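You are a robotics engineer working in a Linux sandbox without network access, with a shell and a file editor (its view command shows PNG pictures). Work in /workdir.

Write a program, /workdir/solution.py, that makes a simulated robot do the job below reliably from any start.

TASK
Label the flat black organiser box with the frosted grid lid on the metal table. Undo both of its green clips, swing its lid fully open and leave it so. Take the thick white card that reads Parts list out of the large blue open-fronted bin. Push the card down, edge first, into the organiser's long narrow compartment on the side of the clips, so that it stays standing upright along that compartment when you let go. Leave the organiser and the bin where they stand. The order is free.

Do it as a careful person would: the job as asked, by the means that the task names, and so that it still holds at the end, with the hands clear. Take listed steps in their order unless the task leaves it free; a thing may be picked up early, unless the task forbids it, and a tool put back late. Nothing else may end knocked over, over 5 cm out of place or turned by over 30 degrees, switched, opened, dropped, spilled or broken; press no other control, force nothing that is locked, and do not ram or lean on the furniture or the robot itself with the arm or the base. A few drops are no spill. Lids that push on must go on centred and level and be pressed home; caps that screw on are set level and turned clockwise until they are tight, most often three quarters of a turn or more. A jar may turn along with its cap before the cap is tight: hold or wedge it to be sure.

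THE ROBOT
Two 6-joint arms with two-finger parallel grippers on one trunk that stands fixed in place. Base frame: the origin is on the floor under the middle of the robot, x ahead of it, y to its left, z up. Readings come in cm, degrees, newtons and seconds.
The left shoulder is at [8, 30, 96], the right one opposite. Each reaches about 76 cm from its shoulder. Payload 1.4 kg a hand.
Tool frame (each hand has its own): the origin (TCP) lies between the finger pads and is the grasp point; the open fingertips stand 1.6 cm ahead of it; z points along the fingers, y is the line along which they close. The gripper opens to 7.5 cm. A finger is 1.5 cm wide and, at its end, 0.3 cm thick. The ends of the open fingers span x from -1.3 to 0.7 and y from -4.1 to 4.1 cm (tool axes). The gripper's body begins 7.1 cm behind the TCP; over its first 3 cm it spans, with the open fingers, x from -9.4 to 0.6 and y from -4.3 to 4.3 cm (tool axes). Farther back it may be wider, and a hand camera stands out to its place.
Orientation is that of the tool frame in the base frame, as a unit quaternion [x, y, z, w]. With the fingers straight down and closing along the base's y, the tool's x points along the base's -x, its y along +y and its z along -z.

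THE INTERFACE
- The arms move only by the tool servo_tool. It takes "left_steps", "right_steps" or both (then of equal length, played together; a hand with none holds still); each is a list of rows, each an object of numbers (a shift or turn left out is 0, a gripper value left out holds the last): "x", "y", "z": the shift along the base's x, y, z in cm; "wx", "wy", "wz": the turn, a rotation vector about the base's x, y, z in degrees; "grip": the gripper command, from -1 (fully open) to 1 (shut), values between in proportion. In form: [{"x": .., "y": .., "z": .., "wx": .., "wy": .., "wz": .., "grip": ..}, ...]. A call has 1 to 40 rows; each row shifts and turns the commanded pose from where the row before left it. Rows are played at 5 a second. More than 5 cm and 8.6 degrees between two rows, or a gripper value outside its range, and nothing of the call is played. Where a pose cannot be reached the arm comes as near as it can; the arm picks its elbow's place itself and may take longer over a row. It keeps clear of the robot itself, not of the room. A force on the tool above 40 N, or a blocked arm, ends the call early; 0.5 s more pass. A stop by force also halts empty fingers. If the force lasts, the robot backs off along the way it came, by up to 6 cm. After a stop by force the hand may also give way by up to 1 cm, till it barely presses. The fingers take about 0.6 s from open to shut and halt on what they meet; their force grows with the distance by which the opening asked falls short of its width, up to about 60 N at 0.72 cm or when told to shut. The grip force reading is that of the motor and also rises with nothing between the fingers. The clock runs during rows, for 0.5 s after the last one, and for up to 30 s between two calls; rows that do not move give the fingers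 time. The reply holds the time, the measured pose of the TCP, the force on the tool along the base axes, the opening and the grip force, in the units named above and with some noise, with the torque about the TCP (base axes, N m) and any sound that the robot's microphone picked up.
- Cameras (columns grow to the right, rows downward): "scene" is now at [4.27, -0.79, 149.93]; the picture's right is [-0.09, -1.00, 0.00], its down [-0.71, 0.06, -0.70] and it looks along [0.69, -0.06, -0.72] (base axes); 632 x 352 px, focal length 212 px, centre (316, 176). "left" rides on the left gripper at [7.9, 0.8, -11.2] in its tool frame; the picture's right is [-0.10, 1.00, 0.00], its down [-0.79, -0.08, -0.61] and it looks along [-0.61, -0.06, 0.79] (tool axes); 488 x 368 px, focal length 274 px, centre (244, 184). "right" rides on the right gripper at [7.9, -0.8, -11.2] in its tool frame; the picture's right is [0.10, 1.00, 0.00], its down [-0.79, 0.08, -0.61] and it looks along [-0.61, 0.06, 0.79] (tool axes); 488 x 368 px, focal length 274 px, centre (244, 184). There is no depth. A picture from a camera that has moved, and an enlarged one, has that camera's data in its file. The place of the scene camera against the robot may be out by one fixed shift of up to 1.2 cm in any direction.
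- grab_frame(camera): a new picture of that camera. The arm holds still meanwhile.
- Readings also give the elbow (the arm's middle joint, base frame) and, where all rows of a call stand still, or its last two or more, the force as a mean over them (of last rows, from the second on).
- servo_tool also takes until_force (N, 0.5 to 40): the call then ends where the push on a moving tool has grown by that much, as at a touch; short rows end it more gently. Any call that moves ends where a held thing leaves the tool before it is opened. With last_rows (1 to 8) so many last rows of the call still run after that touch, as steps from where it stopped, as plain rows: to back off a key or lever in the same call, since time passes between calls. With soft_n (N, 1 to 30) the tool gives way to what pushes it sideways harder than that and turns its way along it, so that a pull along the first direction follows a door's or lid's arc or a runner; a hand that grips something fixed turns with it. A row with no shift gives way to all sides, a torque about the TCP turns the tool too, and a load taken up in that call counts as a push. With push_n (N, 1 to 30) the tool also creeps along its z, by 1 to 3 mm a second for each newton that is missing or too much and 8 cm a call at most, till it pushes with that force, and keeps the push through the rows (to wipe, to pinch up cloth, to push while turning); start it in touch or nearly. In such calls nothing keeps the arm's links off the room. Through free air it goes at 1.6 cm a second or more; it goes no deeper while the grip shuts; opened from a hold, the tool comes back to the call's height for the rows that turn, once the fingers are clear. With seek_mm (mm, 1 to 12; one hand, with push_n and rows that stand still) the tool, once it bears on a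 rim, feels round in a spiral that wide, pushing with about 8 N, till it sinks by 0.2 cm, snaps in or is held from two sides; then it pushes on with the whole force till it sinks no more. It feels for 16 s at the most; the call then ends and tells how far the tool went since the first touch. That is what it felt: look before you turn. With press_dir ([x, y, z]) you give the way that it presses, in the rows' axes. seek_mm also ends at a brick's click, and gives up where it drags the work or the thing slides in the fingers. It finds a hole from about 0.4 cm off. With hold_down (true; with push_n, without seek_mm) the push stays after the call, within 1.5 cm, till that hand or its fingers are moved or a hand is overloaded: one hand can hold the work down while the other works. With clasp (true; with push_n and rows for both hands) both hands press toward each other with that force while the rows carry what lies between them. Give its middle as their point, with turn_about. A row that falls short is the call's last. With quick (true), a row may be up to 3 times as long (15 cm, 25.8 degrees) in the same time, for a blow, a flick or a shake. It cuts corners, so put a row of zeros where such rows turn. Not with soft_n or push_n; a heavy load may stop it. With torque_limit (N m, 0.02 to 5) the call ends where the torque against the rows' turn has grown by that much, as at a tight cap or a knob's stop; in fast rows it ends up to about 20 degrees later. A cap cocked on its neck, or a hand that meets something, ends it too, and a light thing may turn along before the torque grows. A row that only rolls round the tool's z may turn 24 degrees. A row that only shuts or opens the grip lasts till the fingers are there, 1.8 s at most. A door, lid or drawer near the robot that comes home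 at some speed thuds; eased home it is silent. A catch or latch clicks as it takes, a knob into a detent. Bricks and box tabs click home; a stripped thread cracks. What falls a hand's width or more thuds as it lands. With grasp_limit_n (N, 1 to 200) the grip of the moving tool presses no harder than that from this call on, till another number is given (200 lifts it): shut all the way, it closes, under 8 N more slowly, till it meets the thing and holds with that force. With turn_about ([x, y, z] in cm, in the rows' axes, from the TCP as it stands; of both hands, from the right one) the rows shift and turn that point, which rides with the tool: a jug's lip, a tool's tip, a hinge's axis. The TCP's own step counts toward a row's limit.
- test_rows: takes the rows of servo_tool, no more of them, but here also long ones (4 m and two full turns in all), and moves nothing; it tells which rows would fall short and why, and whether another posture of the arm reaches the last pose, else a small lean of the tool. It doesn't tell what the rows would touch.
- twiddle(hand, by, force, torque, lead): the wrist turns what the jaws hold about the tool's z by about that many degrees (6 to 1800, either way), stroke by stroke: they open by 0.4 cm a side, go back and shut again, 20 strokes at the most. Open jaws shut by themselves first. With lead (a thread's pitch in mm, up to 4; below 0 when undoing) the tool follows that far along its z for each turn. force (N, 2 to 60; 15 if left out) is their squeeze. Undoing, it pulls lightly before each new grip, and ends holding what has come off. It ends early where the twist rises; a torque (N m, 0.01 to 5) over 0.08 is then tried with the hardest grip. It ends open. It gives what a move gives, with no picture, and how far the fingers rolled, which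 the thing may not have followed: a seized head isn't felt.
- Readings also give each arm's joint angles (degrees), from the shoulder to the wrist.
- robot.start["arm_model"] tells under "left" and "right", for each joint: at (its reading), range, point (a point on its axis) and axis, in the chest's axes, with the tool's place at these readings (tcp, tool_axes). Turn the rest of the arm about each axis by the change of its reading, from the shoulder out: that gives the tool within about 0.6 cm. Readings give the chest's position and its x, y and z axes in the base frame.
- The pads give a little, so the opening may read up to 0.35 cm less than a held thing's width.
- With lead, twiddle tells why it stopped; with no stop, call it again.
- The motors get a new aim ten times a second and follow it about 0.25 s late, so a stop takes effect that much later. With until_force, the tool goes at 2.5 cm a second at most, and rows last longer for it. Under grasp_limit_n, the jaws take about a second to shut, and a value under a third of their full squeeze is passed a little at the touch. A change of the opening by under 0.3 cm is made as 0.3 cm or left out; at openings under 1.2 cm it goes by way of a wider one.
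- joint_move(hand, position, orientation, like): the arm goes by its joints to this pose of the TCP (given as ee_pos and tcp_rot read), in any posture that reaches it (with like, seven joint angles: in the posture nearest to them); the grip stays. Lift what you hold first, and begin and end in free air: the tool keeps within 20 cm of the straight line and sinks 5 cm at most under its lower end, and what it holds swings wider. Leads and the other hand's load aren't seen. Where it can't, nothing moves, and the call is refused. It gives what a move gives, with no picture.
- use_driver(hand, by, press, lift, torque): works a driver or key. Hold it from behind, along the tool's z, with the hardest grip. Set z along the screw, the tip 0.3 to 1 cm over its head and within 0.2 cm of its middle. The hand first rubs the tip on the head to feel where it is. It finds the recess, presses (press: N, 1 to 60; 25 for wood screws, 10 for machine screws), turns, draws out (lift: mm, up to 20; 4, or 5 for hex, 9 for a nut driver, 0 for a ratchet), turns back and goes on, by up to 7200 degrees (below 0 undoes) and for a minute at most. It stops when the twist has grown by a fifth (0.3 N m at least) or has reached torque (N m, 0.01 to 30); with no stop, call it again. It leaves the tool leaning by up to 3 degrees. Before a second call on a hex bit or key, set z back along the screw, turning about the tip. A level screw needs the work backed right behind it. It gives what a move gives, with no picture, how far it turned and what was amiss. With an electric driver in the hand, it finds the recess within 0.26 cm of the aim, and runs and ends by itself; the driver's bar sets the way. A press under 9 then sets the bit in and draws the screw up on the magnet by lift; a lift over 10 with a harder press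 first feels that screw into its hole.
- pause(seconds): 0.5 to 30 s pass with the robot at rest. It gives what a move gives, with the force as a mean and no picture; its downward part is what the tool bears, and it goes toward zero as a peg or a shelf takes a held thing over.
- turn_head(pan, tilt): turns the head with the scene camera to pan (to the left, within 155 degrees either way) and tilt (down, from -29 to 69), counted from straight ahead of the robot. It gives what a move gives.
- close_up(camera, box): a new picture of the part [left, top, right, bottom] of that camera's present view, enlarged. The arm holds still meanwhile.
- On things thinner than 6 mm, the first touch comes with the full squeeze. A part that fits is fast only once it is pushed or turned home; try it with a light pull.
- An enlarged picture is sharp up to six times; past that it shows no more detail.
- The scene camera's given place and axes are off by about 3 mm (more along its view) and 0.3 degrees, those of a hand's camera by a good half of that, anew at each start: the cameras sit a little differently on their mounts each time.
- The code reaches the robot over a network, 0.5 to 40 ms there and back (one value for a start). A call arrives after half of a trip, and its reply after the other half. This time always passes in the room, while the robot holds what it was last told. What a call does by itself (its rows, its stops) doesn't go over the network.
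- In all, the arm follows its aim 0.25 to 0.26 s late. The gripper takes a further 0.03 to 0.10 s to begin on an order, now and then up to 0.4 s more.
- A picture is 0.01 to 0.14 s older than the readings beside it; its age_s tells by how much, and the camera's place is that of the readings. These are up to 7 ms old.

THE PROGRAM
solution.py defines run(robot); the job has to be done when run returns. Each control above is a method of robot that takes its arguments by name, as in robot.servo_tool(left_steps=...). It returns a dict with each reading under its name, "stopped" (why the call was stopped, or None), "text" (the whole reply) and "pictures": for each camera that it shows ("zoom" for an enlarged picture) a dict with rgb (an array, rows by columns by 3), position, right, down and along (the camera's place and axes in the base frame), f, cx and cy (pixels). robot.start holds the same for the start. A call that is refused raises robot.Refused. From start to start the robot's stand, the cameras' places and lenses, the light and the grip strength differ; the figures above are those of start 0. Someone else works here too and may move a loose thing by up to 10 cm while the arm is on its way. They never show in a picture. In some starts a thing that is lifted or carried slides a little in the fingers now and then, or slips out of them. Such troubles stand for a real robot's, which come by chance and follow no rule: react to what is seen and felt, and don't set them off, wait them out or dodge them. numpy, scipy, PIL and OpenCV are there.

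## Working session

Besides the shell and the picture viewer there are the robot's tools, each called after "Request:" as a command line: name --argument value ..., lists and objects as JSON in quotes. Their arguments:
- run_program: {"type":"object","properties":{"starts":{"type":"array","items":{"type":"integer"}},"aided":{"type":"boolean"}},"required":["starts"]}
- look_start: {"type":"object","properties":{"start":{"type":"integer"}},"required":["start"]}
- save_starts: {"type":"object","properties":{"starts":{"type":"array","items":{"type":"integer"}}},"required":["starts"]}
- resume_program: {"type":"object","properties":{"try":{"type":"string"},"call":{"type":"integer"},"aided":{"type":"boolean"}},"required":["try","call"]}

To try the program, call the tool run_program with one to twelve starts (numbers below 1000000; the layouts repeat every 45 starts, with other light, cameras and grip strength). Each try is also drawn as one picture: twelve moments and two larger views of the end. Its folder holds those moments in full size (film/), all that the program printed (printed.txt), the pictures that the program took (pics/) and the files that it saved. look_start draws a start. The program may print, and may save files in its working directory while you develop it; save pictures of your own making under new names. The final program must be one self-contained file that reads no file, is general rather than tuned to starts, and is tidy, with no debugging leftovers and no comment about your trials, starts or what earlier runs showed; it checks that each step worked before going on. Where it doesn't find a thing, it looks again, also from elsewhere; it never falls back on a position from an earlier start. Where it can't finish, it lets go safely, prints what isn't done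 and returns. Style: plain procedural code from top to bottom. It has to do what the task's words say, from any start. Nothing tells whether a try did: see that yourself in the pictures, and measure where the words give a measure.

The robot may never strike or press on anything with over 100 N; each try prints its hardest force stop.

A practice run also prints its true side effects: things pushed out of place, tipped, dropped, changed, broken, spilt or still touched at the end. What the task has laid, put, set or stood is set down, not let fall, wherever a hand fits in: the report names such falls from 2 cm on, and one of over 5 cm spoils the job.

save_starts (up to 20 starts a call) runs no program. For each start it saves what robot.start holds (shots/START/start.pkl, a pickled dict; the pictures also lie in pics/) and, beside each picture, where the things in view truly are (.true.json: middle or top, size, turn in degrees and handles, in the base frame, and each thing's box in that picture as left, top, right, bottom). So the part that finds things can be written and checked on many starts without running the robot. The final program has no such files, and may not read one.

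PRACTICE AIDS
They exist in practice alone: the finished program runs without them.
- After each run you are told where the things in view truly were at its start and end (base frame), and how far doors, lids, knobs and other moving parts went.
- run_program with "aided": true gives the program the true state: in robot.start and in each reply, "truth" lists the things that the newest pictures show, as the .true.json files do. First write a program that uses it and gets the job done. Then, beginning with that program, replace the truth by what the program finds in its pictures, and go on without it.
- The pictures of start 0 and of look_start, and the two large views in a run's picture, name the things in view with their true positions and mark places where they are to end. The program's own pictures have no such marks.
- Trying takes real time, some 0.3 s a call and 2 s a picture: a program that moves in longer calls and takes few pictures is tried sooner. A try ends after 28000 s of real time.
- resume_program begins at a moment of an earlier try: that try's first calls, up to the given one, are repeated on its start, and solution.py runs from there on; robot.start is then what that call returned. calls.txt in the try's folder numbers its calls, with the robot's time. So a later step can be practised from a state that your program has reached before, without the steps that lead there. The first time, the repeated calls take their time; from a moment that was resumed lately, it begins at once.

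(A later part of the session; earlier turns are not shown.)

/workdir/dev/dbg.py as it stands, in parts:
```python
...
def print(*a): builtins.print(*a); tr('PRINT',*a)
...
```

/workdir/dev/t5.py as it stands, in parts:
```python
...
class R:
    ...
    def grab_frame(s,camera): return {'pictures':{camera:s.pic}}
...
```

```bash
cd /workdir; sed -n 330,790p dev/sol.py
```

```text
# ---------------------------------------------------------------- finding things

def clip_pairs(pic):
    """Pairs of green spots that may be the clips, with the pose they suggest; darkest wall first."""
    pairs = []
    for spots in itertools.permutations(patches(cv2.dilate(green_mask(pic), np.ones((3, 3))), 25, 900), 2):
        right, left = [-way / way[2] for way in ray(pic, spots)]
        apart = left - right
        yaw = np.degrees(np.arctan2(-apart[0], apart[1]))
        middle = pic["position"] + (left + right) / 2 * np.ptp(CLIP_Y) / np.linalg.norm(apart)
        if abs(yaw) < 60 and 25 < middle[0] < 75 and abs(middle[1]) < 50 and 65 < middle[2] < 110:
            pose = np.r_[middle - turned(z=yaw) @ [-9.2, 0, 3.8], yaw]
            wall = on(upright(*pose), np.linspace([-7.4, -5, 3], [-7.4, 5, 3], 11))
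            pairs.append((np.median(sample(pic["rgb"].max(2), project(pic, wall))), spots, pose))
    return [pair[1:] for pair in sorted(pairs, key=lambda pair: pair[0])[:2]]


def fit_organiser(whole, spots, pose, pic):
    """Fit the clips in an enlarged picture, trying each of them shut and undone."""
    def model(figures):
        return clip_solids(upright(*figures[:4]), figures[4:])

    def off_the_spots(trial, angles):
        return (project(whole, model(np.r_[trial, angles]).reshape(2, -1, 3).mean(1)) - spots).ravel()

    mask, image, results = green_mask(pic), greenness(pic), []
    for angles in itertools.product((0, 72), repeat=2):
        guess = np.r_[least_squares(off_the_spots, pose, args=(angles,)).x, angles]
        guess[:3] += best_shift(pic, image, model(guess), 1.5, 0.3)
        figures, _ = fit(pic, image, model, guess, [3, 3, 3, 10, 10, 10], reaches=(10, 10, 7, 7, 5, 5, 3, 3))
        results.append((overlap(pic, mask, model(figures)), figures))
    score, figures = max(results, key=lambda result: result[0])
    return {**upright(*figures[:4]), "clips": figures[4:], "view": pic} if score > 0.6 else None


def see_organiser(robot, whole):
    """The organiser as the scene camera shows it now, or None."""
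    for spots, pose in clip_pairs(whole):
        surroundings = on(upright(*pose), cuboid((-12, 8), (-14, 14), (0, 27)))
        box = fit_organiser(whole, spots, pose, close_up(robot, whole, surroundings))
        if box:
            return box
    return None


def find_organiser(robot):
    """Take both hands out of the view and look for the organiser, turning the head if need be."""
    for hand in SIDE:
        park(robot, hand)
    for whole in scene_views(robot):
        box = see_organiser(robot, whole)
        if box:
            return box
    raise RuntimeError("the organiser was not found")


def lid_angle(box):
    """The opening at which the picture's thin bright lines lie on the lid's grid and not in its cells."""
    pic = box["view"]
    lines = cv2.morphologyEx(cv2.GaussianBlur(whiteness(pic), (0, 0), 1), cv2.MORPH_TOPHAT, np.ones((11, 11)))
    lines = cv2.GaussianBlur(np.minimum(lines, 25), (0, 0), 1.5)

    def brightness(angle, points):
        return sample(lines, project(pic, on(box, on_lid(angle, points)))).mean()

    return max(range(112), key=lambda angle: brightness(angle, LID_GRID) - brightness(angle, LID_CELLS))


def fit_card_in_bin(pic, bin_):
    """Search the bin for the card's white top and near edge, then fit them."""
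    line = np.vstack([np.linspace([0, -4, 16.5], [0, 7.5, 16.5], 20), np.linspace([0, 7.5, 16], [0, 7.5, 9], 10)])
    feet = on(bin_, cuboid(np.arange(-6, 6.1, 0.5), np.arange(-13, 11, 0.4), [FLOOR_Z]))[:, None]
    white, trials = cv2.GaussianBlur(white_in_bin(pic), (0, 0), 2), []
    for yaw in range(45, 136, 5):
        middle, left, right = [sample(white, project(pic, feet + (line + [x, 0, 0]) @ turned(z=yaw).T)).mean(1)
                               for x in (0, 1.3, -1.3)]
        scores = middle - 0.6 * left - 0.3 * right
        trials.append((scores.max(), np.r_[feet[scores.argmax(), 0], yaw, 0]))
    score, guess = max(trials, key=lambda trial: trial[0])

    def card(figures):
        return {**upright(*figures[:4]), "axes": turned(z=figures[3]) @ turned(y=figures[4])}

    figures, share = fit(pic, whiteness(pic), lambda figures: on(card(figures), CARD_EDGES), guess,
                         [2, 2, 0.02, 8, 8], reaches=(8, 8, 6, 5, 3, 3))
    return card(figures) if score > 50 and share > 0.4 else None


def see_bin(robot, whole, table):
    """The large blue bin on a table of this height, or None."""
    for way in ray(whole, patches(blue_mask(whole), 800)):
        middle = whole["position"] + way * (table + 6 - whole["position"][2]) / way[2]
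        if not (way[2] < 0 and 30 < middle[0] < 80 and abs(middle[1]) < 60):
            continue
        pic = close_up(robot, whole, middle + cuboid((-13, 13), (-16, 16), (-6, 10)))
        fits = [fit(pic, blueness(pic), lambda figures: on(upright(*figures), BIN), np.r_[middle[:2], table, yaw],
                    [5, 5, 0.02, 15], reaches=(40, 30, 20, 14, 10, 7, 5, 3)) for yaw in (-20, 0, 20)]
        figures, share = max(fits, key=lambda result: result[1])
        if share > 0.4:
            return {**upright(*figures), "view": pic}
    return None


def find_bin_and_card(robot, table):
    for whole in scene_views(robot):
        bin_ = see_bin(robot, whole, table)
        card = bin_ and fit_card_in_bin(bin_["view"], bin_)
        if card:
            return bin_, card
    raise RuntimeError("no card was found standing in the bin")


def read_card(pic, expected):
    """The card's pose from the middles of its printed letters, or None if they are not seen."""
    grey = np.mean(colours(pic, 0.6), axis=0)
    paper = cv2.morphologyEx(grey, cv2.MORPH_CLOSE, np.ones((19, 19)))
    spots = patches((grey < 0.55 * paper) & (paper > 70), 10, 1500)
    middle = LETTERS.mean(0)
    spots = spots[np.linalg.norm(spots - project(pic, on(expected, middle)), axis=1) < 0.2 * pic["f"]]
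    if len(spots) < 7:
        return None

    def card(change):
        axes = expected["axes"] @ turned(*change[3:])
        return {"origin": on(expected, middle) + change[:3] - axes @ middle, "axes": axes}

    def pair_up(pixels):
        distances = np.linalg.norm(pixels[..., None, :] - spots, axis=-1)
        return spots[distances.argmin(-1)], distances.min(-1)

    trials = []
    for droop, lean in itertools.product(range(-32, 33, 4), (-12, -6, 0, 6, 12)):
        pixels = project(pic, on(card(np.r_[0, 0, 0, droop, lean, 0]), LETTERS))
        matches, distances = pair_up(pixels + (spots - pixels[[3, 8], None]).reshape(-1, 1, 2))
        costs = np.minimum(distances, 12).sum(1)
        trials.append((costs.min(), matches[costs.argmin()], distances[costs.argmin()]))
    _, matches, distances = min(trials, key=lambda trial: trial[0])
    change = np.zeros(6)
    for limit in (12, 4, 1.5):
        good = distances < limit
        if good.sum() < 7:
            return None
        change = least_squares(lambda trial: (project(pic, on(card(trial), LETTERS)) - matches)[good].ravel(),
                               change, loss="soft_l1", f_scale=0.5).x
        matches, distances = pair_up(project(pic, on(card(change), LETTERS)))
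    return card(change)


def sight(robot, hand, solids, image_of):
    """Compare solids that the scene camera placed with the hand camera's view of them.

    Gives the shift and turn by which the hand truly lies off its readings.
    """
    pic, tcp = picture(robot, hand), tool(hand)[0]
    image = image_of(pic)

    def model(error):
        return (solids - tcp - error[:3]) @ turned(*error[3:]) + tcp

    starts = [np.r_[-depth - best_shift(pic, image, solids + depth, 3.6, 0.6), 0, 0, 0]
              for depth in np.outer((0, -1.5, 1.5, -3, 3), pic["along"])]
    error, share = max((fit(pic, image, model, np.zeros(6), [1.5, 1.5, 1.5, 4, 4, 4], start) for start in starts),
                       key=lambda result: result[1])
    if share < 0.45 or np.linalg.norm(error[:3]) > 4 or np.linalg.norm(error[3:]) > 12:
        raise RuntimeError(f"the {hand} hand does not see its work where it was")
    return error[:3], turned(*error[3:])


def sight_clips(robot, hand, box):
    return sight(robot, hand, clip_solids(box, box["clips"]), greenness)


def confirm_card(robot, card):
    """Make sure that the left hand's camera shows the card's white edge where it was."""
    pic, edges = picture(robot, "left"), on(card, CARD_EDGES)
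    image = white_in_bin(pic)
    if contrast(pic, image, edges + best_shift(pic, image, edges, 2.4, 0.3)) < 40:
        raise RuntimeError("the card is no longer where it was")


# ---------------------------------------------------------------- the clips

def swing_clip(robot, hand, box, pivot, first):
    """Pull the gripped clip from its first angle round to its stop, harder where its catch holds it."""
    start, start_axes = tool(hand)
    arm = np.array([-0.85, 0, 3.75])
    held = start_axes.T @ (pivot + box["axes"] @ turned(y=-first) @ arm - start)
    aim, aim_axes, force, last = start, start_axes, 1.5, first
    for _ in range(30):
        position, axes = tool(hand)
        now = box["axes"].T @ (position + axes @ held - pivot)
        angle = np.degrees(np.arctan2(-now[0], now[2]) - np.arctan2(-arm[0], arm[2]))
        if angle > 86 or (angle > 62 and force > 4):
            break
        force, last = (min(force + 1, 14) if angle - last < 4 else 2), angle
        goal = min(angle + 8, 90)
        pull = box["axes"] @ turned(y=-angle - 12 if angle > 25 else 5) @ [-force, 0, 0]
        give, give_turn = give_for(robot, hand, pull)
        axes = turned(*box["axes"][:, 1] * -0.3 * (goal - first)) @ start_axes
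        position = pivot + box["axes"] @ turned(y=-goal) @ arm - axes @ held + give
        axes = turned(*give_turn) @ axes
        shift(robot, hand, position - aim, turn_between(aim_axes, axes), step=0.6)
        aim, aim_axes = position, axes
    position, axes = tool(hand)
    shift(robot, hand, position - aim, turn_between(aim_axes, axes))


def clips_undone(box):
    return min(box["clips"]) > 67


def undo_clip(robot, box):
    """One hand holds the light box down by its lid while the other takes a shut clip by its sides."""
    first, y = min(zip(box["clips"], CLIP_Y))
    side = np.sign(y)
    hand, holder = ("left", "right") if side > 0 else ("right", "left")
    rest = on(box, [-3, -3.5 * side, 6.1])
    holding = pointing(pitch_to_reach(holder, rest, 22), box["yaw"] + 35 * side)
    rest = rest - holding @ [0.3, 0, 1.6]
    pivot = on(box, CLIP_PIVOT + [0, y, 0])
    top = pivot + box["axes"] @ turned(y=-first) @ [-0.5, 0, 3.55]
    working = pointing(pitch_to_reach(hand, top, 35), box["yaw"])
    top = top - 1.6 * working[:, 2]

    grip(robot, holder, 0)
    move(robot, holder, on(box, [-16, -8 * side, 16]), holding)
    move(robot, holder, rest + [0, 0, 5], holding, passes=2)
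    grip(robot, hand, 7.5)
    move(robot, hand, on(box, [-18, 1.5 * y, 14]), working)
    move(robot, hand, on(box, [-12.5, y, 9]), working, passes=2)
    sight_clips(robot, hand, box)

    touch_down(robot, holder)
    press, press_turn = give_for(robot, holder, [0, 0, -12])
    try:
        shift(robot, holder, press, press_turn, step=0.5)
        off, tilt = sight_clips(robot, hand, box)
        grip(robot, hand, 5.6)
        move(robot, hand, top - off - 1.5 * working[:, 2], tilt.T @ working, passes=2)
        move(robot, hand, top - off, tilt.T @ working, passes=2, step=0.5)
        grip(robot, hand, 0, force=12)
        if not 3.4 < readings[hand + "_finger_gap"] < 4.5:
            raise RuntimeError("the fingers missed the clip")
        swing_clip(robot, hand, box, pivot - off, first)
    finally:
        grip(robot, hand, 5.6)
        shift(robot, hand, box["axes"] @ [-3, 0, 5])
        shift(robot, holder, -press, -press_turn, step=1)
        shift(robot, holder, [0, 0, 5])


# ---------------------------------------------------------------- the lid

def lid_open(box):
    return lid_angle(box) > 101


def swing_lid(robot, box):
    """Lift the lid's lip on the lower of two open fingers and carry it round to its stop."""
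    angle = lid_angle(box)
    axes = pointing(75, box["yaw"], -90)
    finger = axes @ [-0.3, 3.75, 1.6]
    grip(robot, "right", 7.5)
    move(robot, "right", on(box, [-18, -2, 12]), pointing(60, box["yaw"], -60))
    off, tilt = np.zeros(3), np.eye(3)

    def finger_to(point, passes=1, step=1.0):
        move(robot, "right", on(box, point) - finger - off, tilt.T @ axes, passes, step)

    for x, y in ((-14.5, -4), (-11.5, -3)):
        finger_to([x, y, 3.8], passes=2, step=2)
        off, tilt = sight_clips(robot, "right", box)
    try:
        if angle < 15:
            finger_to([-9.2, -2, 4.1], passes=2)
            finger_to([-7.5, -2, 3.9], passes=2, step=0.5)
            shift(robot, "right", box["axes"] @ [0.3, 0, 3.6], step=0.5)
        else:
            finger_to(on_lid(max(angle - 20, 7), [-19, -2, -0.3]))
        for goal in np.linspace(max(angle - 20, 10), 107, 9):
            finger_to(on_lid(goal, [-13.3, -2, -0.3]))
    finally:
        shift(robot, "right", box["axes"] @ [-3, 0, 0.5], step=0.5)
        shift(robot, "right", box["axes"] @ [-10, 0, 0])


# ---------------------------------------------------------------- the card

def holds_card():
    return 0.9 < readings["left_finger_gap"] < 1.35


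def grip_card(robot, bin_, card):
    """Grip the card by its faces near its upper corner; gives its pose in the hand."""
    axes = card["axes"] @ pointing(80, -90)
    hold = on(card, CARD_GRIP)
    back = card["axes"][:, 1]
    grip(robot, "left", 7.5)
    move(robot, "left", hold + 15 * back + [0, 0, 8], pointing(40, card["yaw"] - 90))
    move(robot, "left", hold + 10 * back + [0, 0, 7], pointing(40, card["yaw"] - 90), passes=2)
    confirm_card(robot, card)
    move(robot, "left", hold + 8 * back + [0, 0, 1], axes, passes=2)
    off, tilt = sight(robot, "left", on(bin_, BIN), blueness)
    grip(robot, "left", 5.5)
    move(robot, "left", hold - off, tilt.T @ axes, passes=2, step=1.5)
    grip(robot, "left", 0)
    if not holds_card():
        let_go(robot)
        raise RuntimeError("the fingers do not hold the card alone")
    position, axes = tool("left")
    return {"origin": axes.T @ (card["origin"] - off - position), "axes": axes.T @ card["axes"]}


def open_gently(robot):
    for gap in (1.8, 2.6, 7.5):
        if readings["left_finger_gap"] < gap - 0.3:
            grip(robot, "left", gap)


def let_go(robot):
    open_gently(robot)
    axes = tool("left")[1]
    shift(robot, "left", [0, 0, 8] - 2 * axes[:, 2], -10 * axes[:, 1], step=1.5)


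def stance(box, card):
    """The card's foot, and its droop, lean and twist, in the organiser's frame."""
    return (box["axes"].T @ (card["origin"] - box["origin"]),
            box["axes"].T @ turn_between(box["axes"], card["axes"]))


def over_compartment(box, held):
    """The hand's pose that holds the card above the rim, tipped in its own plane to keep the elbow bent."""
    axes = box["axes"] @ turned(x=-10) @ held["axes"].T
    return on(box, [COMPARTMENT_X + 0.5, -1.5, RIM_Z + 3.5]) - axes @ held["origin"], axes


def in_compartment(box, held):
    """The hand's pose that holds the card plumb, a little above the compartment's floor."""
    axes = box["axes"] @ held["axes"].T
    return on(box, [COMPARTMENT_X + 0.5, -0.5, FLOOR_Z + 1.5]) - axes @ held["origin"], axes


def way_to_organiser(box, held):
    """The hand's poses: straight up out of the bin, level across its wall, and down to over the compartment."""
    position, axes = tool("left")
    goal, goal_axes = over_compartment(box, held)
    halfway = np.r_[(position + goal)[:2] / 2, position[2] + LIFT]
    return [(position + [0, 0, 4], axes), (position + [0, 0, LIFT], axes),
            (halfway, turned(*turn_between(axes, goal_axes) / 2) @ axes), (goal, goal_axes)]


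def see_held_card(robot, held):
    """Measure the organiser and the card in one picture; gives them and the card's pose in the hand."""
    position, axes = tool("left")
    for whole in scene_views(robot):
        box = see_organiser(robot, whole)
        card = box and read_card(box["view"], {"origin": position + axes @ held["origin"],
                                               "axes": axes @ held["axes"]})
        if card:
            return box, card, {"origin": axes.T @ (card["origin"] - position), "axes": axes.T @ card["axes"]}
    raise RuntimeError("the card is not seen over the organiser")


def push_card_home(robot, held, depth):
    """Push the card to the floor and open the fingers; if it does not stand, take it up again."""
    press, press_turn = give_for(robot, "left", [0, 0, -CARD_WEIGHT])
    shift(robot, "left", press - [0, 0, depth], press_turn, step=0.3)
    box, card, _ = see_held_card(robot, held)
    foot, (_, lean, _) = stance(box, card)
    if abs(lean) < 2.2 and foot[2] < FLOOR_Z + 0.5:
        open_gently(robot)
        robot.pause(seconds=1)
        if stands(*see_held_card(robot, held)[:2]):
            return True
        grip(robot, "left", 0)
    shift(robot, "left", [0, 0, depth] - press, -press_turn, step=0.5)
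    return False


def stand_card(robot, held):
    """Lower the card into the compartment, plumb it, push it to the floor and let go once it stands."""
    for _ in range(10):
        box, card, held = see_held_card(robot, held)
        foot, (droop, lean, twist) = stance(box, card)
        aside = abs(foot[0] - COMPARTMENT_X)
        if foot[2] > RIM_Z - 1 and (aside > 2.5 or abs(foot[1]) > 4.5 or abs(twist) > 7):
            move(robot, "left", *over_compartment(box, held), passes=2, step=1.5)
        elif foot[2] > RIM_Z - 1 or aside > 1.4 or abs(lean) > 1.2 or abs(droop) > 2 or abs(twist) > 4:
            move(robot, "left", *in_compartment(box, held), passes=2, step=1)
        elif push_card_home(robot, held, foot[2] - FLOOR_Z):
            return
    raise RuntimeError("the card would not stand")


def stands(box, card):
    foot, (droop, lean, twist) = stance(box, card)
    return (abs(foot[0] - COMPARTMENT_X) < 2.5 and abs(foot[1]) < 4.5 and foot[2] < FLOOR_Z + 1
            and max(abs(droop), abs(lean)) < 4 and abs(twist) < 12)


def card_stands(box):
    card = read_card(box["view"], {"origin": on(box, [COMPARTMENT_X, 0, FLOOR_Z]), "axes": box["axes"]})
    return card is not None and stands(box, card)


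def move_card(robot, box):
    """Take the card from the bin to the organiser; if that fails with it in the hand, put it back."""
    held = grip_card(robot, *find_bin_and_card(robot, box["origin"][2]))
    passed, way = [tool("left")], way_to_organiser(box, held)
    try:
        sag, sag_turn = give_for(robot, "left", [0, 0, CARD_WEIGHT])
        shift(robot, "left", sag + [0, 0, 2], sag_turn, step=0.7)
        for pose in way:
            move(robot, "left", *pose, step=1.5)
            passed.append(pose)
        stand_card(robot, held)
    except (RuntimeError, robot.Refused):
        for pose in reversed(passed if holds_card() else []):
            move(robot, "left", *pose, passes=2, step=1.5)
        raise
    finally:
        let_go(robot)


# ---------------------------------------------------------------- the job

def work_until(robot, done, step, tries):
    """Look, do a step and look again, until it is seen to be done."""
    for tries_left in range(tries, -1, -1):
        try:
            box = find_organiser(robot)
            if done(box):
                return
            if tries_left:
                step(robot, box)
        except (RuntimeError, robot.Refused) as trouble:
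            print("Looking again:", trouble)
    raise RuntimeError("no tries are left")


def run(robot):
    readings.update(robot.start)
    to_do = ["undo the clips", "open the lid", "stand the card in the organiser"]
    try:
        work_until(robot, clips_undone, undo_clip, tries=7)
        to_do.pop(0)
        work_until(robot, lid_open, swing_lid, tries=4)
        to_do.pop(0)
        work_until(robot, card_stands, move_card, tries=5)
        print("The clips are undone, the lid is open and the card stands in the organiser.")
    except RuntimeError as trouble:
        print(f"Not done: {', '.join(to_do)} ({trouble}).")
```

```bash
cd /workdir; cat dev/dbg.py; cat dev/sum.sh; cat dev/force_fail.py; cat dev/force_drop.py; cat dev/probe.py; ls runs | tail -12
```

```text
import pickle, inspect, builtins
np.set_printoptions(precision=2,suppress=True,linewidth=170)
ARM={'left': {'at': [0.08, 26.69, 0.0, 93.19, 59.76, 90.38, -0.24], 'range': [[-148.0, 173.0], [-88.0, 118.0], [0.0, 0.0], [2.0, 175.0], [-88.0, 88.0], [2.0, 178.0], [-118.0, 118.0]], 'point': [[6.0, 30.0, -4.09], [8.0, 29.99, 0.0], [8.0, 29.99, 0.0], [19.86, 29.98, 23.59], [44.09, 29.94, 16.58], [48.09, 29.94, 9.21], [44.16, 29.97, 5.65]], 'axis': [[0.0, 0.0, -1.0], [0.0015, 1.0, 0.0], [0.0, 0.0, 0.0], [0.0015, 1.0, 0.0], [0.0015, 1.0, 0.0], [1.0, -0.0015, 0.0062], [-0.0062, -0.0066, 1.0]], 'slides': [False, False, False, False, False, False, False], 'tcp': [39.84, 30.08, -7.47], 'tool_axes': [[-1.0, 0.0057, -0.0062], [0.0057, 1.0, 0.0066], [0.0062, 0.0066, -1.0]]}, 'right': {'at': [-0.27, 26.86, 0.0, 93.34, 60.54, 89.94, -0.31], 'range': [[-148.0, 173.0], [-88.0, 118.0], [0.0, 0.0], [2.0, 175.0], [-88.0, 88.0], [2.0, 178.0], [-118.0, 118.0]], 'point': [[6.0, -30.0, -4.09], [8.0, -30.01, 0.0], [8.0, -30.01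, 0.0], [19.93, -30.06, 23.55], [44.12, -30.17, 16.41], [47.97, -30.19, 8.96], [43.98, -30.17, 5.48]], 'axis': [[0.0, 0.0, 1.0], [0.0046, 1.0, 0.0], [0.0, 0.0, 0.0], [0.0046, 1.0, 0.0], [0.0046, 1.0, 0.0], [-0.9999, 0.0046, 0.0131], [-0.0131, 0.0012, -0.9999]], 'slides': [False, False, False, False, False, False, False], 'tcp': [39.41, -30.16, -7.56], 'tool_axes': [[-0.9999, -0.0008, 0.0131], [-0.0008, 1.0, 0.0012], [-0.0131, 0.0012, -0.9999]]}}
LOG=[]; TRUTH={}; TR=open('trace.txt','w')
def tr(*a): builtins.print(f"{readings.get('time',0):5.0f}",*a,file=TR,flush=True)
def print(*a): builtins.print(*a); tr('PRINT',*a)
def tr_truth(*names):
    T=TRUTH; g=lambda n,*k:' '.join(str(T[n].get(x)) for x in k) if n in T else ''
    d=dict(clips=g('near organiser front clip','now')+' '+g('near organiser rear clip','now'),lid=g('near organiser lid','now'),org=g('parts organiser','centre','yaw','tilt'),bin=g('stacking bin','centre','yaw'),card=g('parts manual','centre','yaw','tilt','foot_top_z'))
    return '| '+' '.join(f'{n} {d[n]}' for n in names) if T else ''
class Spy:
    def __init__(s,r): s.r=r; s.start=dict(r.start); s.Refused=r.Refused; s.start['arm_model']=s.start.get('arm_model') or ARM; s.note(r.start,'start')
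    def note(s,rep,name):
        for t in rep.get('truth') or []:
            old=TRUTH.get(t['name'])
            if old and 'yaw' in t and 'tilt' in t and 'centre' in t and 'near org' not in t['name'] and np.linalg.norm(np.subtract(old['centre'],t['centre']))>1.0 and not(t['name']=='parts manual' and 0.7<rep.get('left_finger_gap',readings['left_finger_gap'])<1.6):
                tr('JUMP',t['name'],old['centre'],'->',t['centre'],t['yaw'],t['tilt'],'L',rep.get('left_ee_pos'),'R',rep.get('right_ee_pos'))
            TRUTH[t['name']]=t
        by=[f.function for f in inspect.stack(0)[2:12]]
        for c,p in (rep.get('pictures') or {}).items():
            LOG.append(dict(cam=c,pic=p,r={k:v for k,v in readings.items() if k not in('pictures','truth','text')},truth=dict(TRUTH),by=by))
        if name=='servo_tool':
            odd=[l for l in rep['text'].split('\n') if not l.startswith(('time','left_','right_','chest','head','left joints','right joints','stops so far'))]
            if odd: tr('NOTE',[b for b in by if b not in('play','shift','move','w','g')][:1],' '.join(odd)[:200])
            if 'touch_down' in by or (by[:3]==['play','shift','undo_clip']): tr('   _',rep['left_ee_pos'],rep['right_ee_pos'],rep['left_force'][2],rep['right_force'][2],tr_truth('org'))
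            if 'swing_lid' in by: tr('   ;',rep['right_ee_pos'],rep['right_force'],tr_truth('lid','org'))
            if 'move_card' in by: tr('   .',rep['left_ee_pos'],rep['left_finger_gap'],tr_truth('card'),[round(a) for a in rep['left_joint angles']],tr_truth('bin'))
    def __getattr__(s,n):
        f=getattr(s.r,n)
        def g(**k):
            rep=f(**k); s.note(rep,n); return rep
        return g
def wrap(name,show):
    f=globals()[name]
    def w(*a,**k):
        r=f(*a,**k); t=show(r,*a)
        if t: tr(name,t)
        return r
    globals()[name]=w
LAST={}
wrap('fit',lambda r,*a:LAST.update(fit=r))
_sight=sight
def sight(*a,**k):
    try: return _sight(*a,**k)
    finally: tr('sight',a[1],a[3].__name__,LAST['fit'][0],round(LAST['fit'][1],2))
wrap('find_organiser',lambda b,*a:f"{b['origin']} {b['yaw']:.1f} {b['clips']} {tr_truth('org','clips','lid')}")
wrap('lid_angle',lambda r,*a:str(r))
wrap('find_bin_and_card',lambda r,*a:f"{r[0]['origin']} {r[0]['yaw']:.1f} {r[1]['origin']} {turn_between(turned(z=90),r[1]['axes'])} {LAST['fit'][1]:.2f} {tr_truth('bin','card')}")
wrap('stance',lambda r,*a:f"{r[0]} {r[1]} {tr_truth('card')}" if inspect.stack(0)[2].function!='stands' or 1 else '')
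_give=give_for
def give_for(robot,hand,force):
    f=inspect.stack(0)[1]
    if f.function=='swing_clip': tr('   ,',hand,round(f.frame.f_locals['angle']),f.frame.f_locals['force'],tr_truth('clips','org'),readings[hand+'_force'])
    return _give(robot,hand,force)
wrap('see_held_card',lambda r,robot,held:f"moved in hand {r[1]['axes'].T@tool('left')[1]@(r[2]['origin']-held['origin'])} {r[1]['axes'].T@tool('left')[1]@turn_between(held['axes'],r[2]['axes'])}")
_con=contrast
def contrast(*a):
    r=_con(*a)
    if inspect.currentframe().f_back.f_code.co_name=='confirm_card': tr('confirm',round(r))
    return r
_run=run
def run(robot):
    try: _run(Spy(robot))
    finally:
        tr('END',tr_truth('org','clips','lid','bin','card')); pickle.dump(LOG,open('log.pkl','wb'))
#!/bin/bash
# compact summary of runs matching $1
for d in /workdir/runs/$1; do echo "== $(basename $d)"; t=$d/trace.txt
grep -E '   ,' $t | awk '{if($3!=h||$4+0<l-20){if(h)printf "F%s->%s; ",m,l;h=$3;m=0;printf "%s ",h}; if($5+0>m&&$4+0<40)m=$5+0; l=$4+0} END{printf "F%s->%s\n",m,l}'
grep -E 'NOTE|JUMP|PRINT' $t | grep -v 'heard: click$' | grep -v 'The clips are undone' | cut -c1-190
grep 'see_held' $t | head -1 | cut -c1-110
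grep stance $t | awk 'END{print NR" stances"}' | tr '\n' ' '; grep END $t | cut -c8-; done

_shc=see_held_card; CNT=[0]
def see_held_card(robot,held):
    CNT[0]+=1
    if CNT[0]==2: raise RuntimeError('forced')
    return _shc(robot,held)

_lc=lift_card; CNT=[0]
def lift_card(robot):
    CNT[0]+=1
    if CNT[0]<=2:
        position, axes = tool("left")
        sag, sag_turn = give_for(robot, "left", [0, 0, CARD_WEIGHT])
        shift(robot, "left", sag + [0, 0, 2], sag_turn, step=0.7)
        for height in (4, (7,11)[CNT[0]-1]):
            move(robot, "left", position + [0, 0, height], axes, step=1.5)
        grip(robot,'left',1.6); robot.pause(seconds=1); grip(robot,'left',0)
        raise RuntimeError('forced')
    return _lc(robot)

_shift=shift
def shift(robot,hand,by,turn=(0,0,0),step=3.0):
    _shift(robot,hand,by,turn,step)
    names=[f.function for f in inspect.stack(0)[1:4]]
    if 'carry_card' in names or 'stand_card' in names:
        tr('   . cmd',np.array(by),np.array(turn))
        keep=dict(readings)
        for i in range(2): play(robot,hand,[{}])
        readings.update(keep)
044_start92
045_start83
045_start85
045_start88
045_start89
045_start91
046_start88
047_start66
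047_start70
047_start78
047_start88
047_start91
```

```bash
cd /workdir; head -90 runs/047_start70/trace.txt | cut -c1-220; head -60 runs/047_start70/calls.txt | cut -c1-160; ls runs/047_start70/pics | head -40
```

```text
    5 find_organiser [48.4  -4.55 85.95] 0.4 [-0.02  0.15] | org [49.0, -5.0, 87.5] 0.0 0 clips 0.0 0.0 lid -0.0
   17 sight right greenness [-1.07 -0.08  1.39 -0.81 -0.67  1.04] 0.98
   17    _ [45.2, -1.03, 96.19] [36.1, -12.46, 95.22] 2.2 0.1 | org [49.0, -5.0, 87.5] 0.0 0
   19    _ [45.16, -1.01, 95.39] [36.1, -12.46, 95.22] 3.2 0.1 | org [49.0, -5.0, 87.5] 0.0 0
   20    _ [45.21, -1.0, 94.69] [36.1, -12.46, 95.21] 3.1 0.1 | org [49.0, -5.0, 87.5] 0.0 0
   21    _ [45.16, -0.97, 94.09] [36.1, -12.45, 95.21] 1.2 -0.1 | org [49.0, -5.0, 87.5] 0.0 0
   22    _ [45.19, -1.01, 93.45] [36.1, -12.45, 95.21] 1.8 -0.2 | org [49.0, -5.0, 87.5] 0.0 0
   22    _ [45.19, -1.03, 92.74] [36.1, -12.45, 95.21] 1.4 -0.1 | org [49.0, -5.0, 87.5] 0.0 0
   23    _ [45.19, -1.04, 92.41] [36.1, -12.45, 95.21] 4.1 1.0 | org [49.0, -5.0, 87.5] 0.0 0
   24    _ [45.18, -1.03, 92.37] [36.1, -12.45, 95.21] 3.9 0.3 | org [49.0, -5.0, 87.5] 0.0 0
   25    _ [45.08, -0.99, 92.15] [36.1, -12.44, 95.21] 14.6 0.2 | org [49.0, -5.0, 87.5] 0.0 0
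   28 sight right greenness [-1.11 -0.06  1.4  -0.83 -0.69  1.01] 0.98
   40    _ [45.11, -0.97, 92.15] [37.89, -12.55, 95.97] 13.9 -3.5 | org [49.0, -5.0, 87.5] 0.0 0
   41    _ [45.19, -1.07, 92.36] [37.9, -12.54, 95.97] -2.3 -2.1 | org [49.0, -5.0, 87.5] 0.0 0
   43    _ [45.22, -0.98, 97.01] [37.9, -12.54, 95.98] -3.5 -1.2 | org [49.0, -5.0, 87.5] 0.0 0
   44 PRINT Looking again: the fingers missed the clip
   44 NOTE ['park'] left hand out of reach, approached as far as the arm can: row 4 (row 4: the arm would meet the other arm; short by 0.6 cm and 0.0 degrees) the left forearm leant on something, up to 6 N
   52 find_organiser [48.43 -4.54 85.93] 0.3 [0.09 0.57] | org [49.0, -5.0, 87.5] 0.0 0 clips 0.0 0.0 lid -0.0
   63 sight right greenness [-1.12 -0.05  1.32 -0.81 -0.91  1.06] 0.97
   63    _ [45.18, -0.93, 96.13] [36.03, -12.58, 94.9] 2.3 -0.6 | org [49.0, -5.0, 87.5] 0.0 0
   65    _ [45.14, -0.92, 95.37] [36.03, -12.58, 94.9] 3.4 -1.0 | org [49.0, -5.0, 87.5] 0.0 0
   66    _ [45.08, -0.87, 94.64] [36.04, -12.58, 94.91] 1.6 -1.0 | org [49.0, -5.0, 87.5] 0.0 0
   67    _ [45.08, -0.88, 93.92] [36.04, -12.57, 94.91] 3.2 -1.8 | org [49.0, -5.0, 87.5] 0.0 0
   68    _ [45.13, -0.87, 93.18] [36.04, -12.57, 94.92] 1.3 -1.3 | org [49.0, -5.0, 87.5] 0.0 0
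   68    _ [45.11, -0.88, 92.52] [36.05, -12.56, 94.92] 1.3 0.3 | org [49.0, -5.0, 87.5] 0.0 0
   69    _ [45.11, -0.9, 92.4] [36.05, -12.56, 94.93] 3.4 -1.4 | org [49.0, -5.0, 87.5] 0.0 0
   70    _ [45.1, -0.91, 92.36] [36.06, -12.56, 94.93] 5.6 -1.2 | org [49.0, -5.0, 87.5] 0.0 0
   71    _ [45.01, -0.81, 92.15] [36.07, -12.54, 94.95] 12.5 -0.9 | org [49.0, -5.0, 87.5] 0.0 0
   74 sight right greenness [-1.15 -0.04  1.33 -0.82 -0.9   1.07] 0.97
   87    _ [45.03, -0.8, 92.15] [37.67, -12.69, 96.08] 12.6 -3.1 | org [49.1, -5.0, 87.5] 0.0 0
   88    _ [45.12, -0.87, 92.34] [37.67, -12.65, 96.11] -0.7 -2.3 | org [49.1, -5.0, 87.5] 0.0 0
   89    _ [45.2, -0.84, 97.23] [37.67, -12.65, 96.12] -3.5 -1.5 | org [49.1, -5.0, 87.5] 0.0 0
   90 PRINT Looking again: the fingers missed the clip
   90 NOTE ['park'] left hand out of reach, approached as far as the arm can: row 4 (row 4: the arm would meet the other arm; short by 2.6 cm and 0.0 degrees) the left forearm leant on something, up to 13 N stopped in ro
   92 PRINT Looking again: the left hand was stopped: stopped in row 5 (right hand): the arm was blocked; the commanded pose is now the measured one
   92 NOTE ['park'] left hand out of reach, approached as far as the arm can: row 2 (row 2: the arm would meet the other arm; short by 2.5 cm and 0.0 degrees) the left forearm leant on something, up to 6 N
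  100 find_organiser [48.47 -4.52 85.92] 0.3 [0.52 1.1 ] | org [49.1, -5.0, 87.5] 0.0 0 clips 0.0 0.0 lid -0.0
  111 sight right greenness [-1.15 -0.04  1.28 -0.8  -1.29  1.12] 0.98
  111    _ [45.27, -0.88, 96.45] [36.05, -12.55, 94.94] 2.8 0.1 | org [49.1, -5.0, 87.5] 0.0 0
  112    _ [45.25, -0.87, 95.41] [36.05, -12.54, 94.95] 2.4 -1.4 | org [49.1, -5.0, 87.5] 0.0 0
  113    _ [45.31, -0.9, 94.79] [36.06, -12.54, 94.95] 2.2 0.4 | org [49.1, -5.0, 87.5] 0.0 0
  114    _ [45.24, -0.86, 94.04] [36.06, -12.53, 94.95] 2.7 -1.3 | org [49.1, -5.0, 87.5] 0.0 0
  115    _ [45.25, -0.85, 93.4] [36.07, -12.53, 94.96] 1.7 0.5 | org [49.1, -5.0, 87.5] 0.0 0
  116    _ [45.27, -0.87, 92.61] [36.07, -12.53, 94.96] 0.9 -0.4 | org [49.1, -5.0, 87.5] 0.0 0
  117    _ [45.27, -0.89, 92.4] [36.07, -12.52, 94.97] 4.4 0.5 | org [49.1, -5.0, 87.5] 0.0 0
  118    _ [45.26, -0.9, 92.36] [36.08, -12.52, 94.97] 5.4 -1.3 | org [49.1, -5.0, 87.5] 0.0 0
  119    _ [45.16, -0.82, 92.18] [36.09, -12.51, 94.98] 12.9 -1.3 | org [49.1, -5.0, 87.5] 0.0 0
  122 sight right greenness [-1.19 -0.03  1.28 -0.82 -1.39  1.09] 0.99
  129    , right 1 2.5 | clips -0.0 0.0 org [49.1, -5.0, 87.5] 0.0 0 [-1.4, -1.0, 6.8]
  131    , right 3 3.5 | clips 0.8 0.0 org [49.1, -5.0, 87.5] 0.0 0 [4.6, 1.6, 5.7]
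  132    , right 4 4.5 | clips 1.1 0.0 org [49.1, -5.0, 87.5] 0.0 0 [2.6, -3.5, 3.2]
  133    , right 5 5.5 | clips 1.3 0.0 org [49.1, -5.0, 87.5] 0.0 0 [4.2, 0.0, 5.6]
  134    , right 5 6.5 | clips 1.4 0.0 org [49.1, -5.0, 87.5] 0.0 0 [4.7, -1.4, 5.8]
  134    , right 8 7.5 | clips 1.7 0.0 org [49.1, -5.0, 87.5] 0.0 0 [3.2, -5.1, 4.0]
  135    , right 8 8.5 | clips 2.2 0.0 org [49.1, -5.0, 87.5] 0.0 0 [6.8, -0.5, 6.1]
  136    , right 10 9.5 | clips 2.5 0.0 org [49.1, -5.0, 87.5] 0.0 0 [6.4, -2.1, 5.4]
  138    , right 55 2 | clips 53.5 0.0 org [49.1, -5.0, 87.5] 0.0 0 [1.3, -0.4, 1.5]
  139    , right 75 2 | clips 75.0 0.0 org [49.1, -5.0, 87.5] 0.0 0 [0.5, 3.2, 5.8]
  140    , right 80 2 | clips 75.0 0.0 org [49.2, -4.9, 87.5] 0.0 0 [-7.8, -2.6, 13.6]
  141    , right 80 3 | clips 75.0 0.0 org [49.3, -4.8, 87.5] 1.0 0 [-3.3, -2.3, 11.5]
  142    , right 83 4 | clips 75.0 0.0 org [49.3, -4.8, 87.5] 1.0 0 [-6.3, -2.8, 11.9]
  145    _ [45.32, -0.8, 92.14] [34.26, -12.83, 91.53] 13.0 -2.8 | org [49.4, -4.8, 87.5] 1.0 0
  146    _ [45.43, -0.86, 92.36] [34.26, -12.82, 91.54] 2.5 -1.9 | org [49.4, -4.8, 87.5] 1.0 0
  148    _ [45.31, -0.59, 97.09] [34.27, -12.81, 91.54] -5.1 -1.9 | org [49.4, -4.8, 87.5] 1.0 0
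  158 find_organiser [48.71 -4.35 85.99] 1.3 [75.4  0.7] | org [49.4, -4.8, 87.5] 1.0 0 clips 75.0 0.0 lid -0.0
  170 sight left greenness [-1.04 -0.33  1.43  0.74 -2.65 -2.04] 0.98
  170    _ [35.99, 3.42, 94.89] [45.58, -8.13, 97.14] -0.6 0.7 | org [49.4, -4.8, 87.5] 1.0 0
  171    _ [36.0, 3.42, 94.89] [45.67, -8.08, 96.47] -2.0 3.3 | org [49.4, -4.8, 87.5] 1.0 0
  172    _ [36.0, 3.41, 94.9] [45.67, -8.1, 95.66] 0.0 2.3 | org [49.4, -4.8, 87.5] 1.0 0
  173    _ [36.01, 3.41, 94.9] [45.69, -8.1, 94.99] -1.0 2.4 | org [49.4, -4.8, 87.5] 1.0 0
  174    _ [36.01, 3.41, 94.91] [45.66, -8.11, 94.31] -1.2 1.9 | org [49.4, -4.8, 87.5] 1.0 0
  175    _ [36.02, 3.41, 94.91] [45.73, -8.11, 93.69] -0.4 1.9 | org [49.4, -4.8, 87.5] 1.0 0
  176    _ [36.02, 3.4, 94.91] [45.72, -8.08, 93.08] -2.0 2.6 | org [49.4, -4.8, 87.5] 1.0 0
  177    _ [36.03, 3.4, 94.92] [45.75, -8.1, 92.6] -1.1 3.7 | org [49.4, -4.8, 87.5] 1.0 0
  178    _ [36.03, 3.4, 94.92] [45.75, -8.1, 92.56] -0.6 7.0 | org [49.4, -4.8, 87.5] 1.0 0
  179    _ [36.04, 3.39, 94.93] [45.64, -8.18, 92.33] -0.9 15.1 | org [49.4, -4.8, 87.5] 1.0 0
  182 sight left greenness [-1.04 -0.35  1.42  0.72 -2.61 -2.1 ] 0.98
  189    , left 1 2.5 | clips 75.0 0.1 org [49.4, -4.8, 87.5] 1.0 0 [-2.0, 1.5, 0.2]
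  190    , left 6 2 | clips 75.0 2.4 org [49.4, -4.8, 87.5] 1.0 0 [4.6, -1.8, 1.7]
  191    , left 8 3 | clips 75.0 4.5 org [49.4, -4.8, 87.5] 1.0 0 [5.6, -4.1, 1.9]
  192    , left 10 4 | clips 75.0 5.2 org [49.4, -4.8, 87.5] 1.0 0 [4.9, -2.2, 1.8]
  192    , left 11 5 | clips 75.0 7.0 org [49.4, -4.8, 87.5] 1.0 0 [6.4, -3.4, 2.1]
  194    , left 29 2 | clips 75.0 24.9 org [49.4, -4.8, 87.5] 1.0 0 [4.2, -2.5, 0.3]
  195    , left 48 2 | clips 75.0 44.2 org [49.4, -4.8, 87.5] 1.0 0 [3.9, -4.0, 1.5]
  196    , left 65 2 | clips 75.0 59.6 org [49.4, -4.8, 87.5] 1.0 0 [3.1, -2.2, 0.8]
  197    , left 78 2 | clips 75.0 72.0 org [49.4, -4.8, 87.5] 1.0 0 [2.6, -2.1, 3.3]
  198    , left 83 2 | clips 75.0 75.0 org [49.4, -4.8, 87.5] 1.0 0 [-0.8, 2.8, 4.5]
  199    , left 84 3 | clips 75.0 75.0 org [49.4, -4.8, 87.5] 1.0 0 [-1.4, -1.8, 5.9]
  199    , left 84 4 | clips 75.0 75.0 org [49.4, -4.8, 87.5] 1.0 0 [-2.6, 2.5, 5.3]
  200    , left 85 5 | clips 75.0 75.0 org [49.4, -4.8, 87.5] 1.0 0 [-2.3, 1.3, 6.6]
1 2.0 s servo_tool
2 4.1 s servo_tool
3 5.4 s turn_head
4 5.4 s grab_frame
5 5.5 s close_up
6 7.0 s servo_tool
7 10.0 s servo_tool
8 11.5 s servo_tool
9 12.2 s servo_tool
10 13.0 s servo_tool
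11 15.1 s servo_tool
12 16.2 s servo_tool
13 17.0 s servo_tool
14 17.0 s grab_frame
15 18.7 s servo_tool
16 19.6 s servo_tool
17 20.6 s servo_tool
18 21.5 s servo_tool
19 22.4 s servo_tool
20 23.4 s servo_tool
21 24.3 s servo_tool
22 25.2 s servo_tool
23 28.1 s servo_tool
24 28.2 s grab_frame
25 29.5 s servo_tool
26 30.4 s servo_tool
27 31.1 s servo_tool
28 32.3 s servo_tool
29 33.0 s servo_tool
30 38.5 s servo_tool
31 40.0 s servo_tool
32 40.9 s servo_tool
33 42.6 s servo_tool
34 43.6 s servo_tool
35 44.9 s servo_tool
36 48.2 s servo_tool
37 49.6 s servo_tool
38 51.9 s servo_tool
39 51.9 s grab_frame
40 52.0 s close_up
41 53.0 s servo_tool
42 55.9 s servo_tool
43 57.4 s servo_tool
44 58.1 s servo_tool
45 59.1 s servo_tool
46 61.2 s servo_tool
47 62.3 s servo_tool
48 63.1 s servo_tool
49 63.1 s grab_frame
50 64.8 s servo_tool
51 65.7 s servo_tool
52 66.6 s servo_tool
53 67.6 s servo_tool
54 68.5 s servo_tool
55 69.4 s servo_tool
56 70.4 s servo_tool
57 71.3 s servo_tool
58 74.2 s servo_tool
59 74.2 s grab_frame
60 75.5 s servo_tool
000_left.json
000_left.png
000_right.json
000_right.png
000_scene.json
000_scene.png
005_scene.json
005_scene.png
006_zoom.json
006_zoom.png
017_right.json
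017_right.png
029_right.json
029_right.png
047_scene.json
047_scene.png
048_zoom.json
048_zoom.png
059_right.json
059_right.png
071_right.json
071_right.png
090_scene.json
090_scene.png
091_zoom.json
091_zoom.png
102_right.json
102_right.png
113_right.json
113_right.png
147_scene.json
147_scene.png
148_zoom.json
148_zoom.png
158_left.json
158_left.png
170_left.json
170_left.png
202_scene.json
202_scene.png
```

```bash
cd /workdir; cat > solution.py <<'EOF'
def run(robot):
    print(robot.start["text"][:900])
    robot.grab_frame(camera="right")
    r = robot.servo_tool(right_steps=[{"grip": 1.0}], grasp_limit_n=12)
    print(r["text"][:1200])
    robot.grab_frame(camera="right")
    r = robot.pause(seconds=1)
    print(r["right_finger_gap"], r["right_finger_force"])
    r = robot.servo_tool(right_steps=[{"grip": 1.0}], grasp_limit_n=12)
    print(r["right_finger_gap"], r["right_finger_force"], r["time"])
EOF
```

```text
(no output)
```

Request:
resume_program --try "047_start70" --call 29

```text
start 70: the program ran to its end; ended at 41 s after 5 calls; force stops 0; side effects: organiser lid is still touched; organiser clip is still touched; picture: runs/048_start70/film.png
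truly, at the start (base frame, cm): near organiser front clip middle [40.7, -13.0, 89.3], turned to 0.0 degrees (shut 0.0, open 75.0); near organiser rear clip middle [40.7, 3.0, 89.3], turned to 0.0 degrees (shut 0.0, open 75.0); near organiser lid middle [48.6, -5.0, 90.4], turned to -0.0 degrees (shut 0.0, open 105.0); parts manual middle [51.0, 18.9, 93.6], turned -90.0 degrees; stacking bin middle [51.0, 27.0, 91.2], turned -90.0 degrees; parts organiser middle [49.0, -5.0, 87.5], turned 0.0 degrees; front pull cord middle [68.7, -12.5, 86.1]; lid pull block middle [73.5, -11.2, 86.8], turned -90.0 degrees; waffle iron lid middle [79.5, -29.6, 92.5], turned to -0.0 degrees (shut 0.0, open 100.0); waffle iron middle [79.9, -29.6, 87.7], turned -90.0 degrees; rear pull cord middle [75.5, -11.0, 86.2]; browning dial middle [80.5, -29.6, 95.4], turned to 0.0 degrees (shut 0.0, open 240.0); paper towel middle [82.8, -29.0, 85.0], its own corners [[65.8, -18.0, 85.0], [65.8, -40.0, 85.0], [99.8, -40.0, 85.0], [99.8, -18.0, 85.0]], 100% lying open; round flask middle [71.8, 44.5, 91.8], turned -90.0 degrees; control cabinet door middle [38.0, 42.1, 47.0], turned to 0.0 degrees (shut 0.0, open 115.0)
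truly, at the end (base frame, cm): near organiser front clip middle [40.7, -13.0, 89.3], turned to 0.3 degrees (shut 0.0, open 75.0); near organiser rear clip middle [40.7, 3.0, 89.3], turned to 0.0 degrees (shut 0.0, open 75.0); near organiser lid middle [48.6, -5.0, 90.4], turned to -0.0 degrees (shut 0.0, open 105.0); parts manual middle [51.0, 18.9, 93.6], turned -90.0 degrees; near organiser compartment top [45.3, -5.0, 85.4], turned 0.0 degrees; parts organiser middle [49.0, -5.0, 87.5], turned 0.0 degrees; stacking bin middle [51.0, 27.0, 91.2], turned -90.0 degrees; lid pull block middle [73.5, -11.2, 86.8], turned -90.0 degrees; batter tub middle [80.8, 13.7, 89.5], turned -90.0 degrees; paper towel middle [85.4, -6.9, 85.1], its own corners [[66.0, 6.6, 85.2], [66.0, -20.4, 85.1], [104.9, -20.3, 85.0], [104.6, 6.6, 85.4]], 100% lying open; waffle iron lid middle [79.5, -29.6, 92.5], turned to -0.0 degrees (shut 0.0, open 100.0); waffle iron middle [79.9, -29.6, 87.7], turned -90.0 degrees; browning dial middle [80.5, -29.6, 95.4], turned to 0.0 degrees (shut 0.0, open 240.0)
truly, parts that move: near organiser front clip turns from 0 (shut) to 75 (open) degrees: 0 at the start, 0 to 0.3 on the way, 0.3 at the end; near organiser rear clip turns from 0 (shut) to 75 (open) degrees: 0 at the start, 0 to 0 on the way, 0 at the end; near organiser lid turns from 0 (shut) to 105 (open) degrees: -0 at the start, -0 to -0 on the way, -0 at the end; waffle iron lid turns from 0 (shut) to 100 (open) degrees: -0 at the start, -0 to -0 on the way, -0 at the end; browning dial turns from 0 (shut) to 240 (open) degrees: 0 at the start, 0 to 0 on the way, 0 at the end; control cabinet door turns from 0 (shut) to 115 (open) degrees: 0 at the start, 0 to 0 on the way, 0 at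 the end
time: 33.0
left_ee_pos: [45.09, -0.97, 92.14]
left_tcp_rot: [0.292, 0.936, -0.059, 0.188]
left_force: [0.0, -0.7, 12.8]
left_ft_torque: [0.05, -0.05, 0.05]
left_finger_gap: 0.0
left_finger_force: 42.2
left_joint angles: [38.5, 41.4, 0.0, 61.9, 54.1, 91.4, 3.5]
left_elbow: [21.2, 17.89, 115.8]
right_ee_pos: [40.15, -12.53, 92.24]
right_tcp_rot: [0.005, 0.957, 0.007, 0.292]
right_force: [-6.5, -2.4, 3.8]
right_ft_torque: [0.05, -0.01, 0.02]
right_finger_gap: 5.6
right_finger_force: 0.0
right_joint angles: [31.2, 7.6, 0.0, 113.0, 29.2, 106.3, 27.4]
right_elbow: [10.71, -27.2, 122.2]
right joints allow a turn about the tool's z of: [90.0, -30.0]
chest position: [-0.07, -0.01, 95.99]
chest axes: [[1.0, 0.0, 0.0003], [0.0, 1.0, 0.0], [-0.0003, 0.0, 1.0]]
head pan, tilt: [0.0, 49.9]
time: 38.5
left_ee_pos: [45.11, -0.96, 92.14]
left_tcp_rot: [0.292, 0.936, -0.059, 0.188]
left_force: [0.0, -0.1, 13.0]
left_mean force: [-0.29, -0.44, 13.4]
left_ft_torque: [0.0, -0.02, 0.05]
left_finger_gap: 0.0
left_finger_force: 42.2
left_joint angles: [38.5, 41.4, 0.0, 61.9, 54.0, 91.5, 3.5]
left_elbow: [21.2, 17.89, 115.8]
right_ee_pos: [40.19, -12.6, 92.22]
right_tcp_rot: [0.003, 0.957, 0.007, 0.292]
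right_force: [-4.5, -1.5, 6.6]
right_mean force: [-4.46, -1.72, 5.48]
right_ft_torque: [0.16, 0.05, 0.08]
right_finger_gap: 4.72
right_finger_force: 6.7
right_joint angles: [31.0, 7.6, 0.0, 113.0, 29.2, 106.1, 27.0]
right_elbow: [10.71, -27.2, 122.2]
right joints allow a turn about the tool's z of: [90.0, -30.0]
chest position: [-0.07, -0.01, 95.99]
chest axes: [[1.0, 0.0, 0.0004], [0.0, 1.0, 0.0], [-0.0004, 0.0, 1.0]]
head pan, tilt: [0.0, 49.9]
4.48 7.5
4.48 7.9 40.8
```

```bash
cd /workdir; ls runs/048_start70/pics runs/048_start70/film; python3 - <<'EOF'
from PIL import Image
import glob
fs=sorted(glob.glob('/workdir/runs/048_start70/pics/*right.png'))
print(fs)
ims=[Image.open(f).resize((976,736)) for f in fs[-2:]]
W=Image.new('RGB',(976*2,736))
for i,im in enumerate(ims): W.paste(im,(976*i,0))
W.save('/workdir/tmp/m.png')
EOF
```

```text
runs/048_start70/film:
00_0s.png
01_5s.png
02_5s.png
03_12s.png
04_17s.png
05_17s.png
06_22s.png
07_22s.png
08_28s.png
09_39s.png
10_39s.png
11_41s.png

runs/048_start70/pics:
036_right.json
036_right.png
039_right.json
039_right.png
['/workdir/runs/048_start70/pics/036_right.png', '/workdir/runs/048_start70/pics/039_right.png']
```

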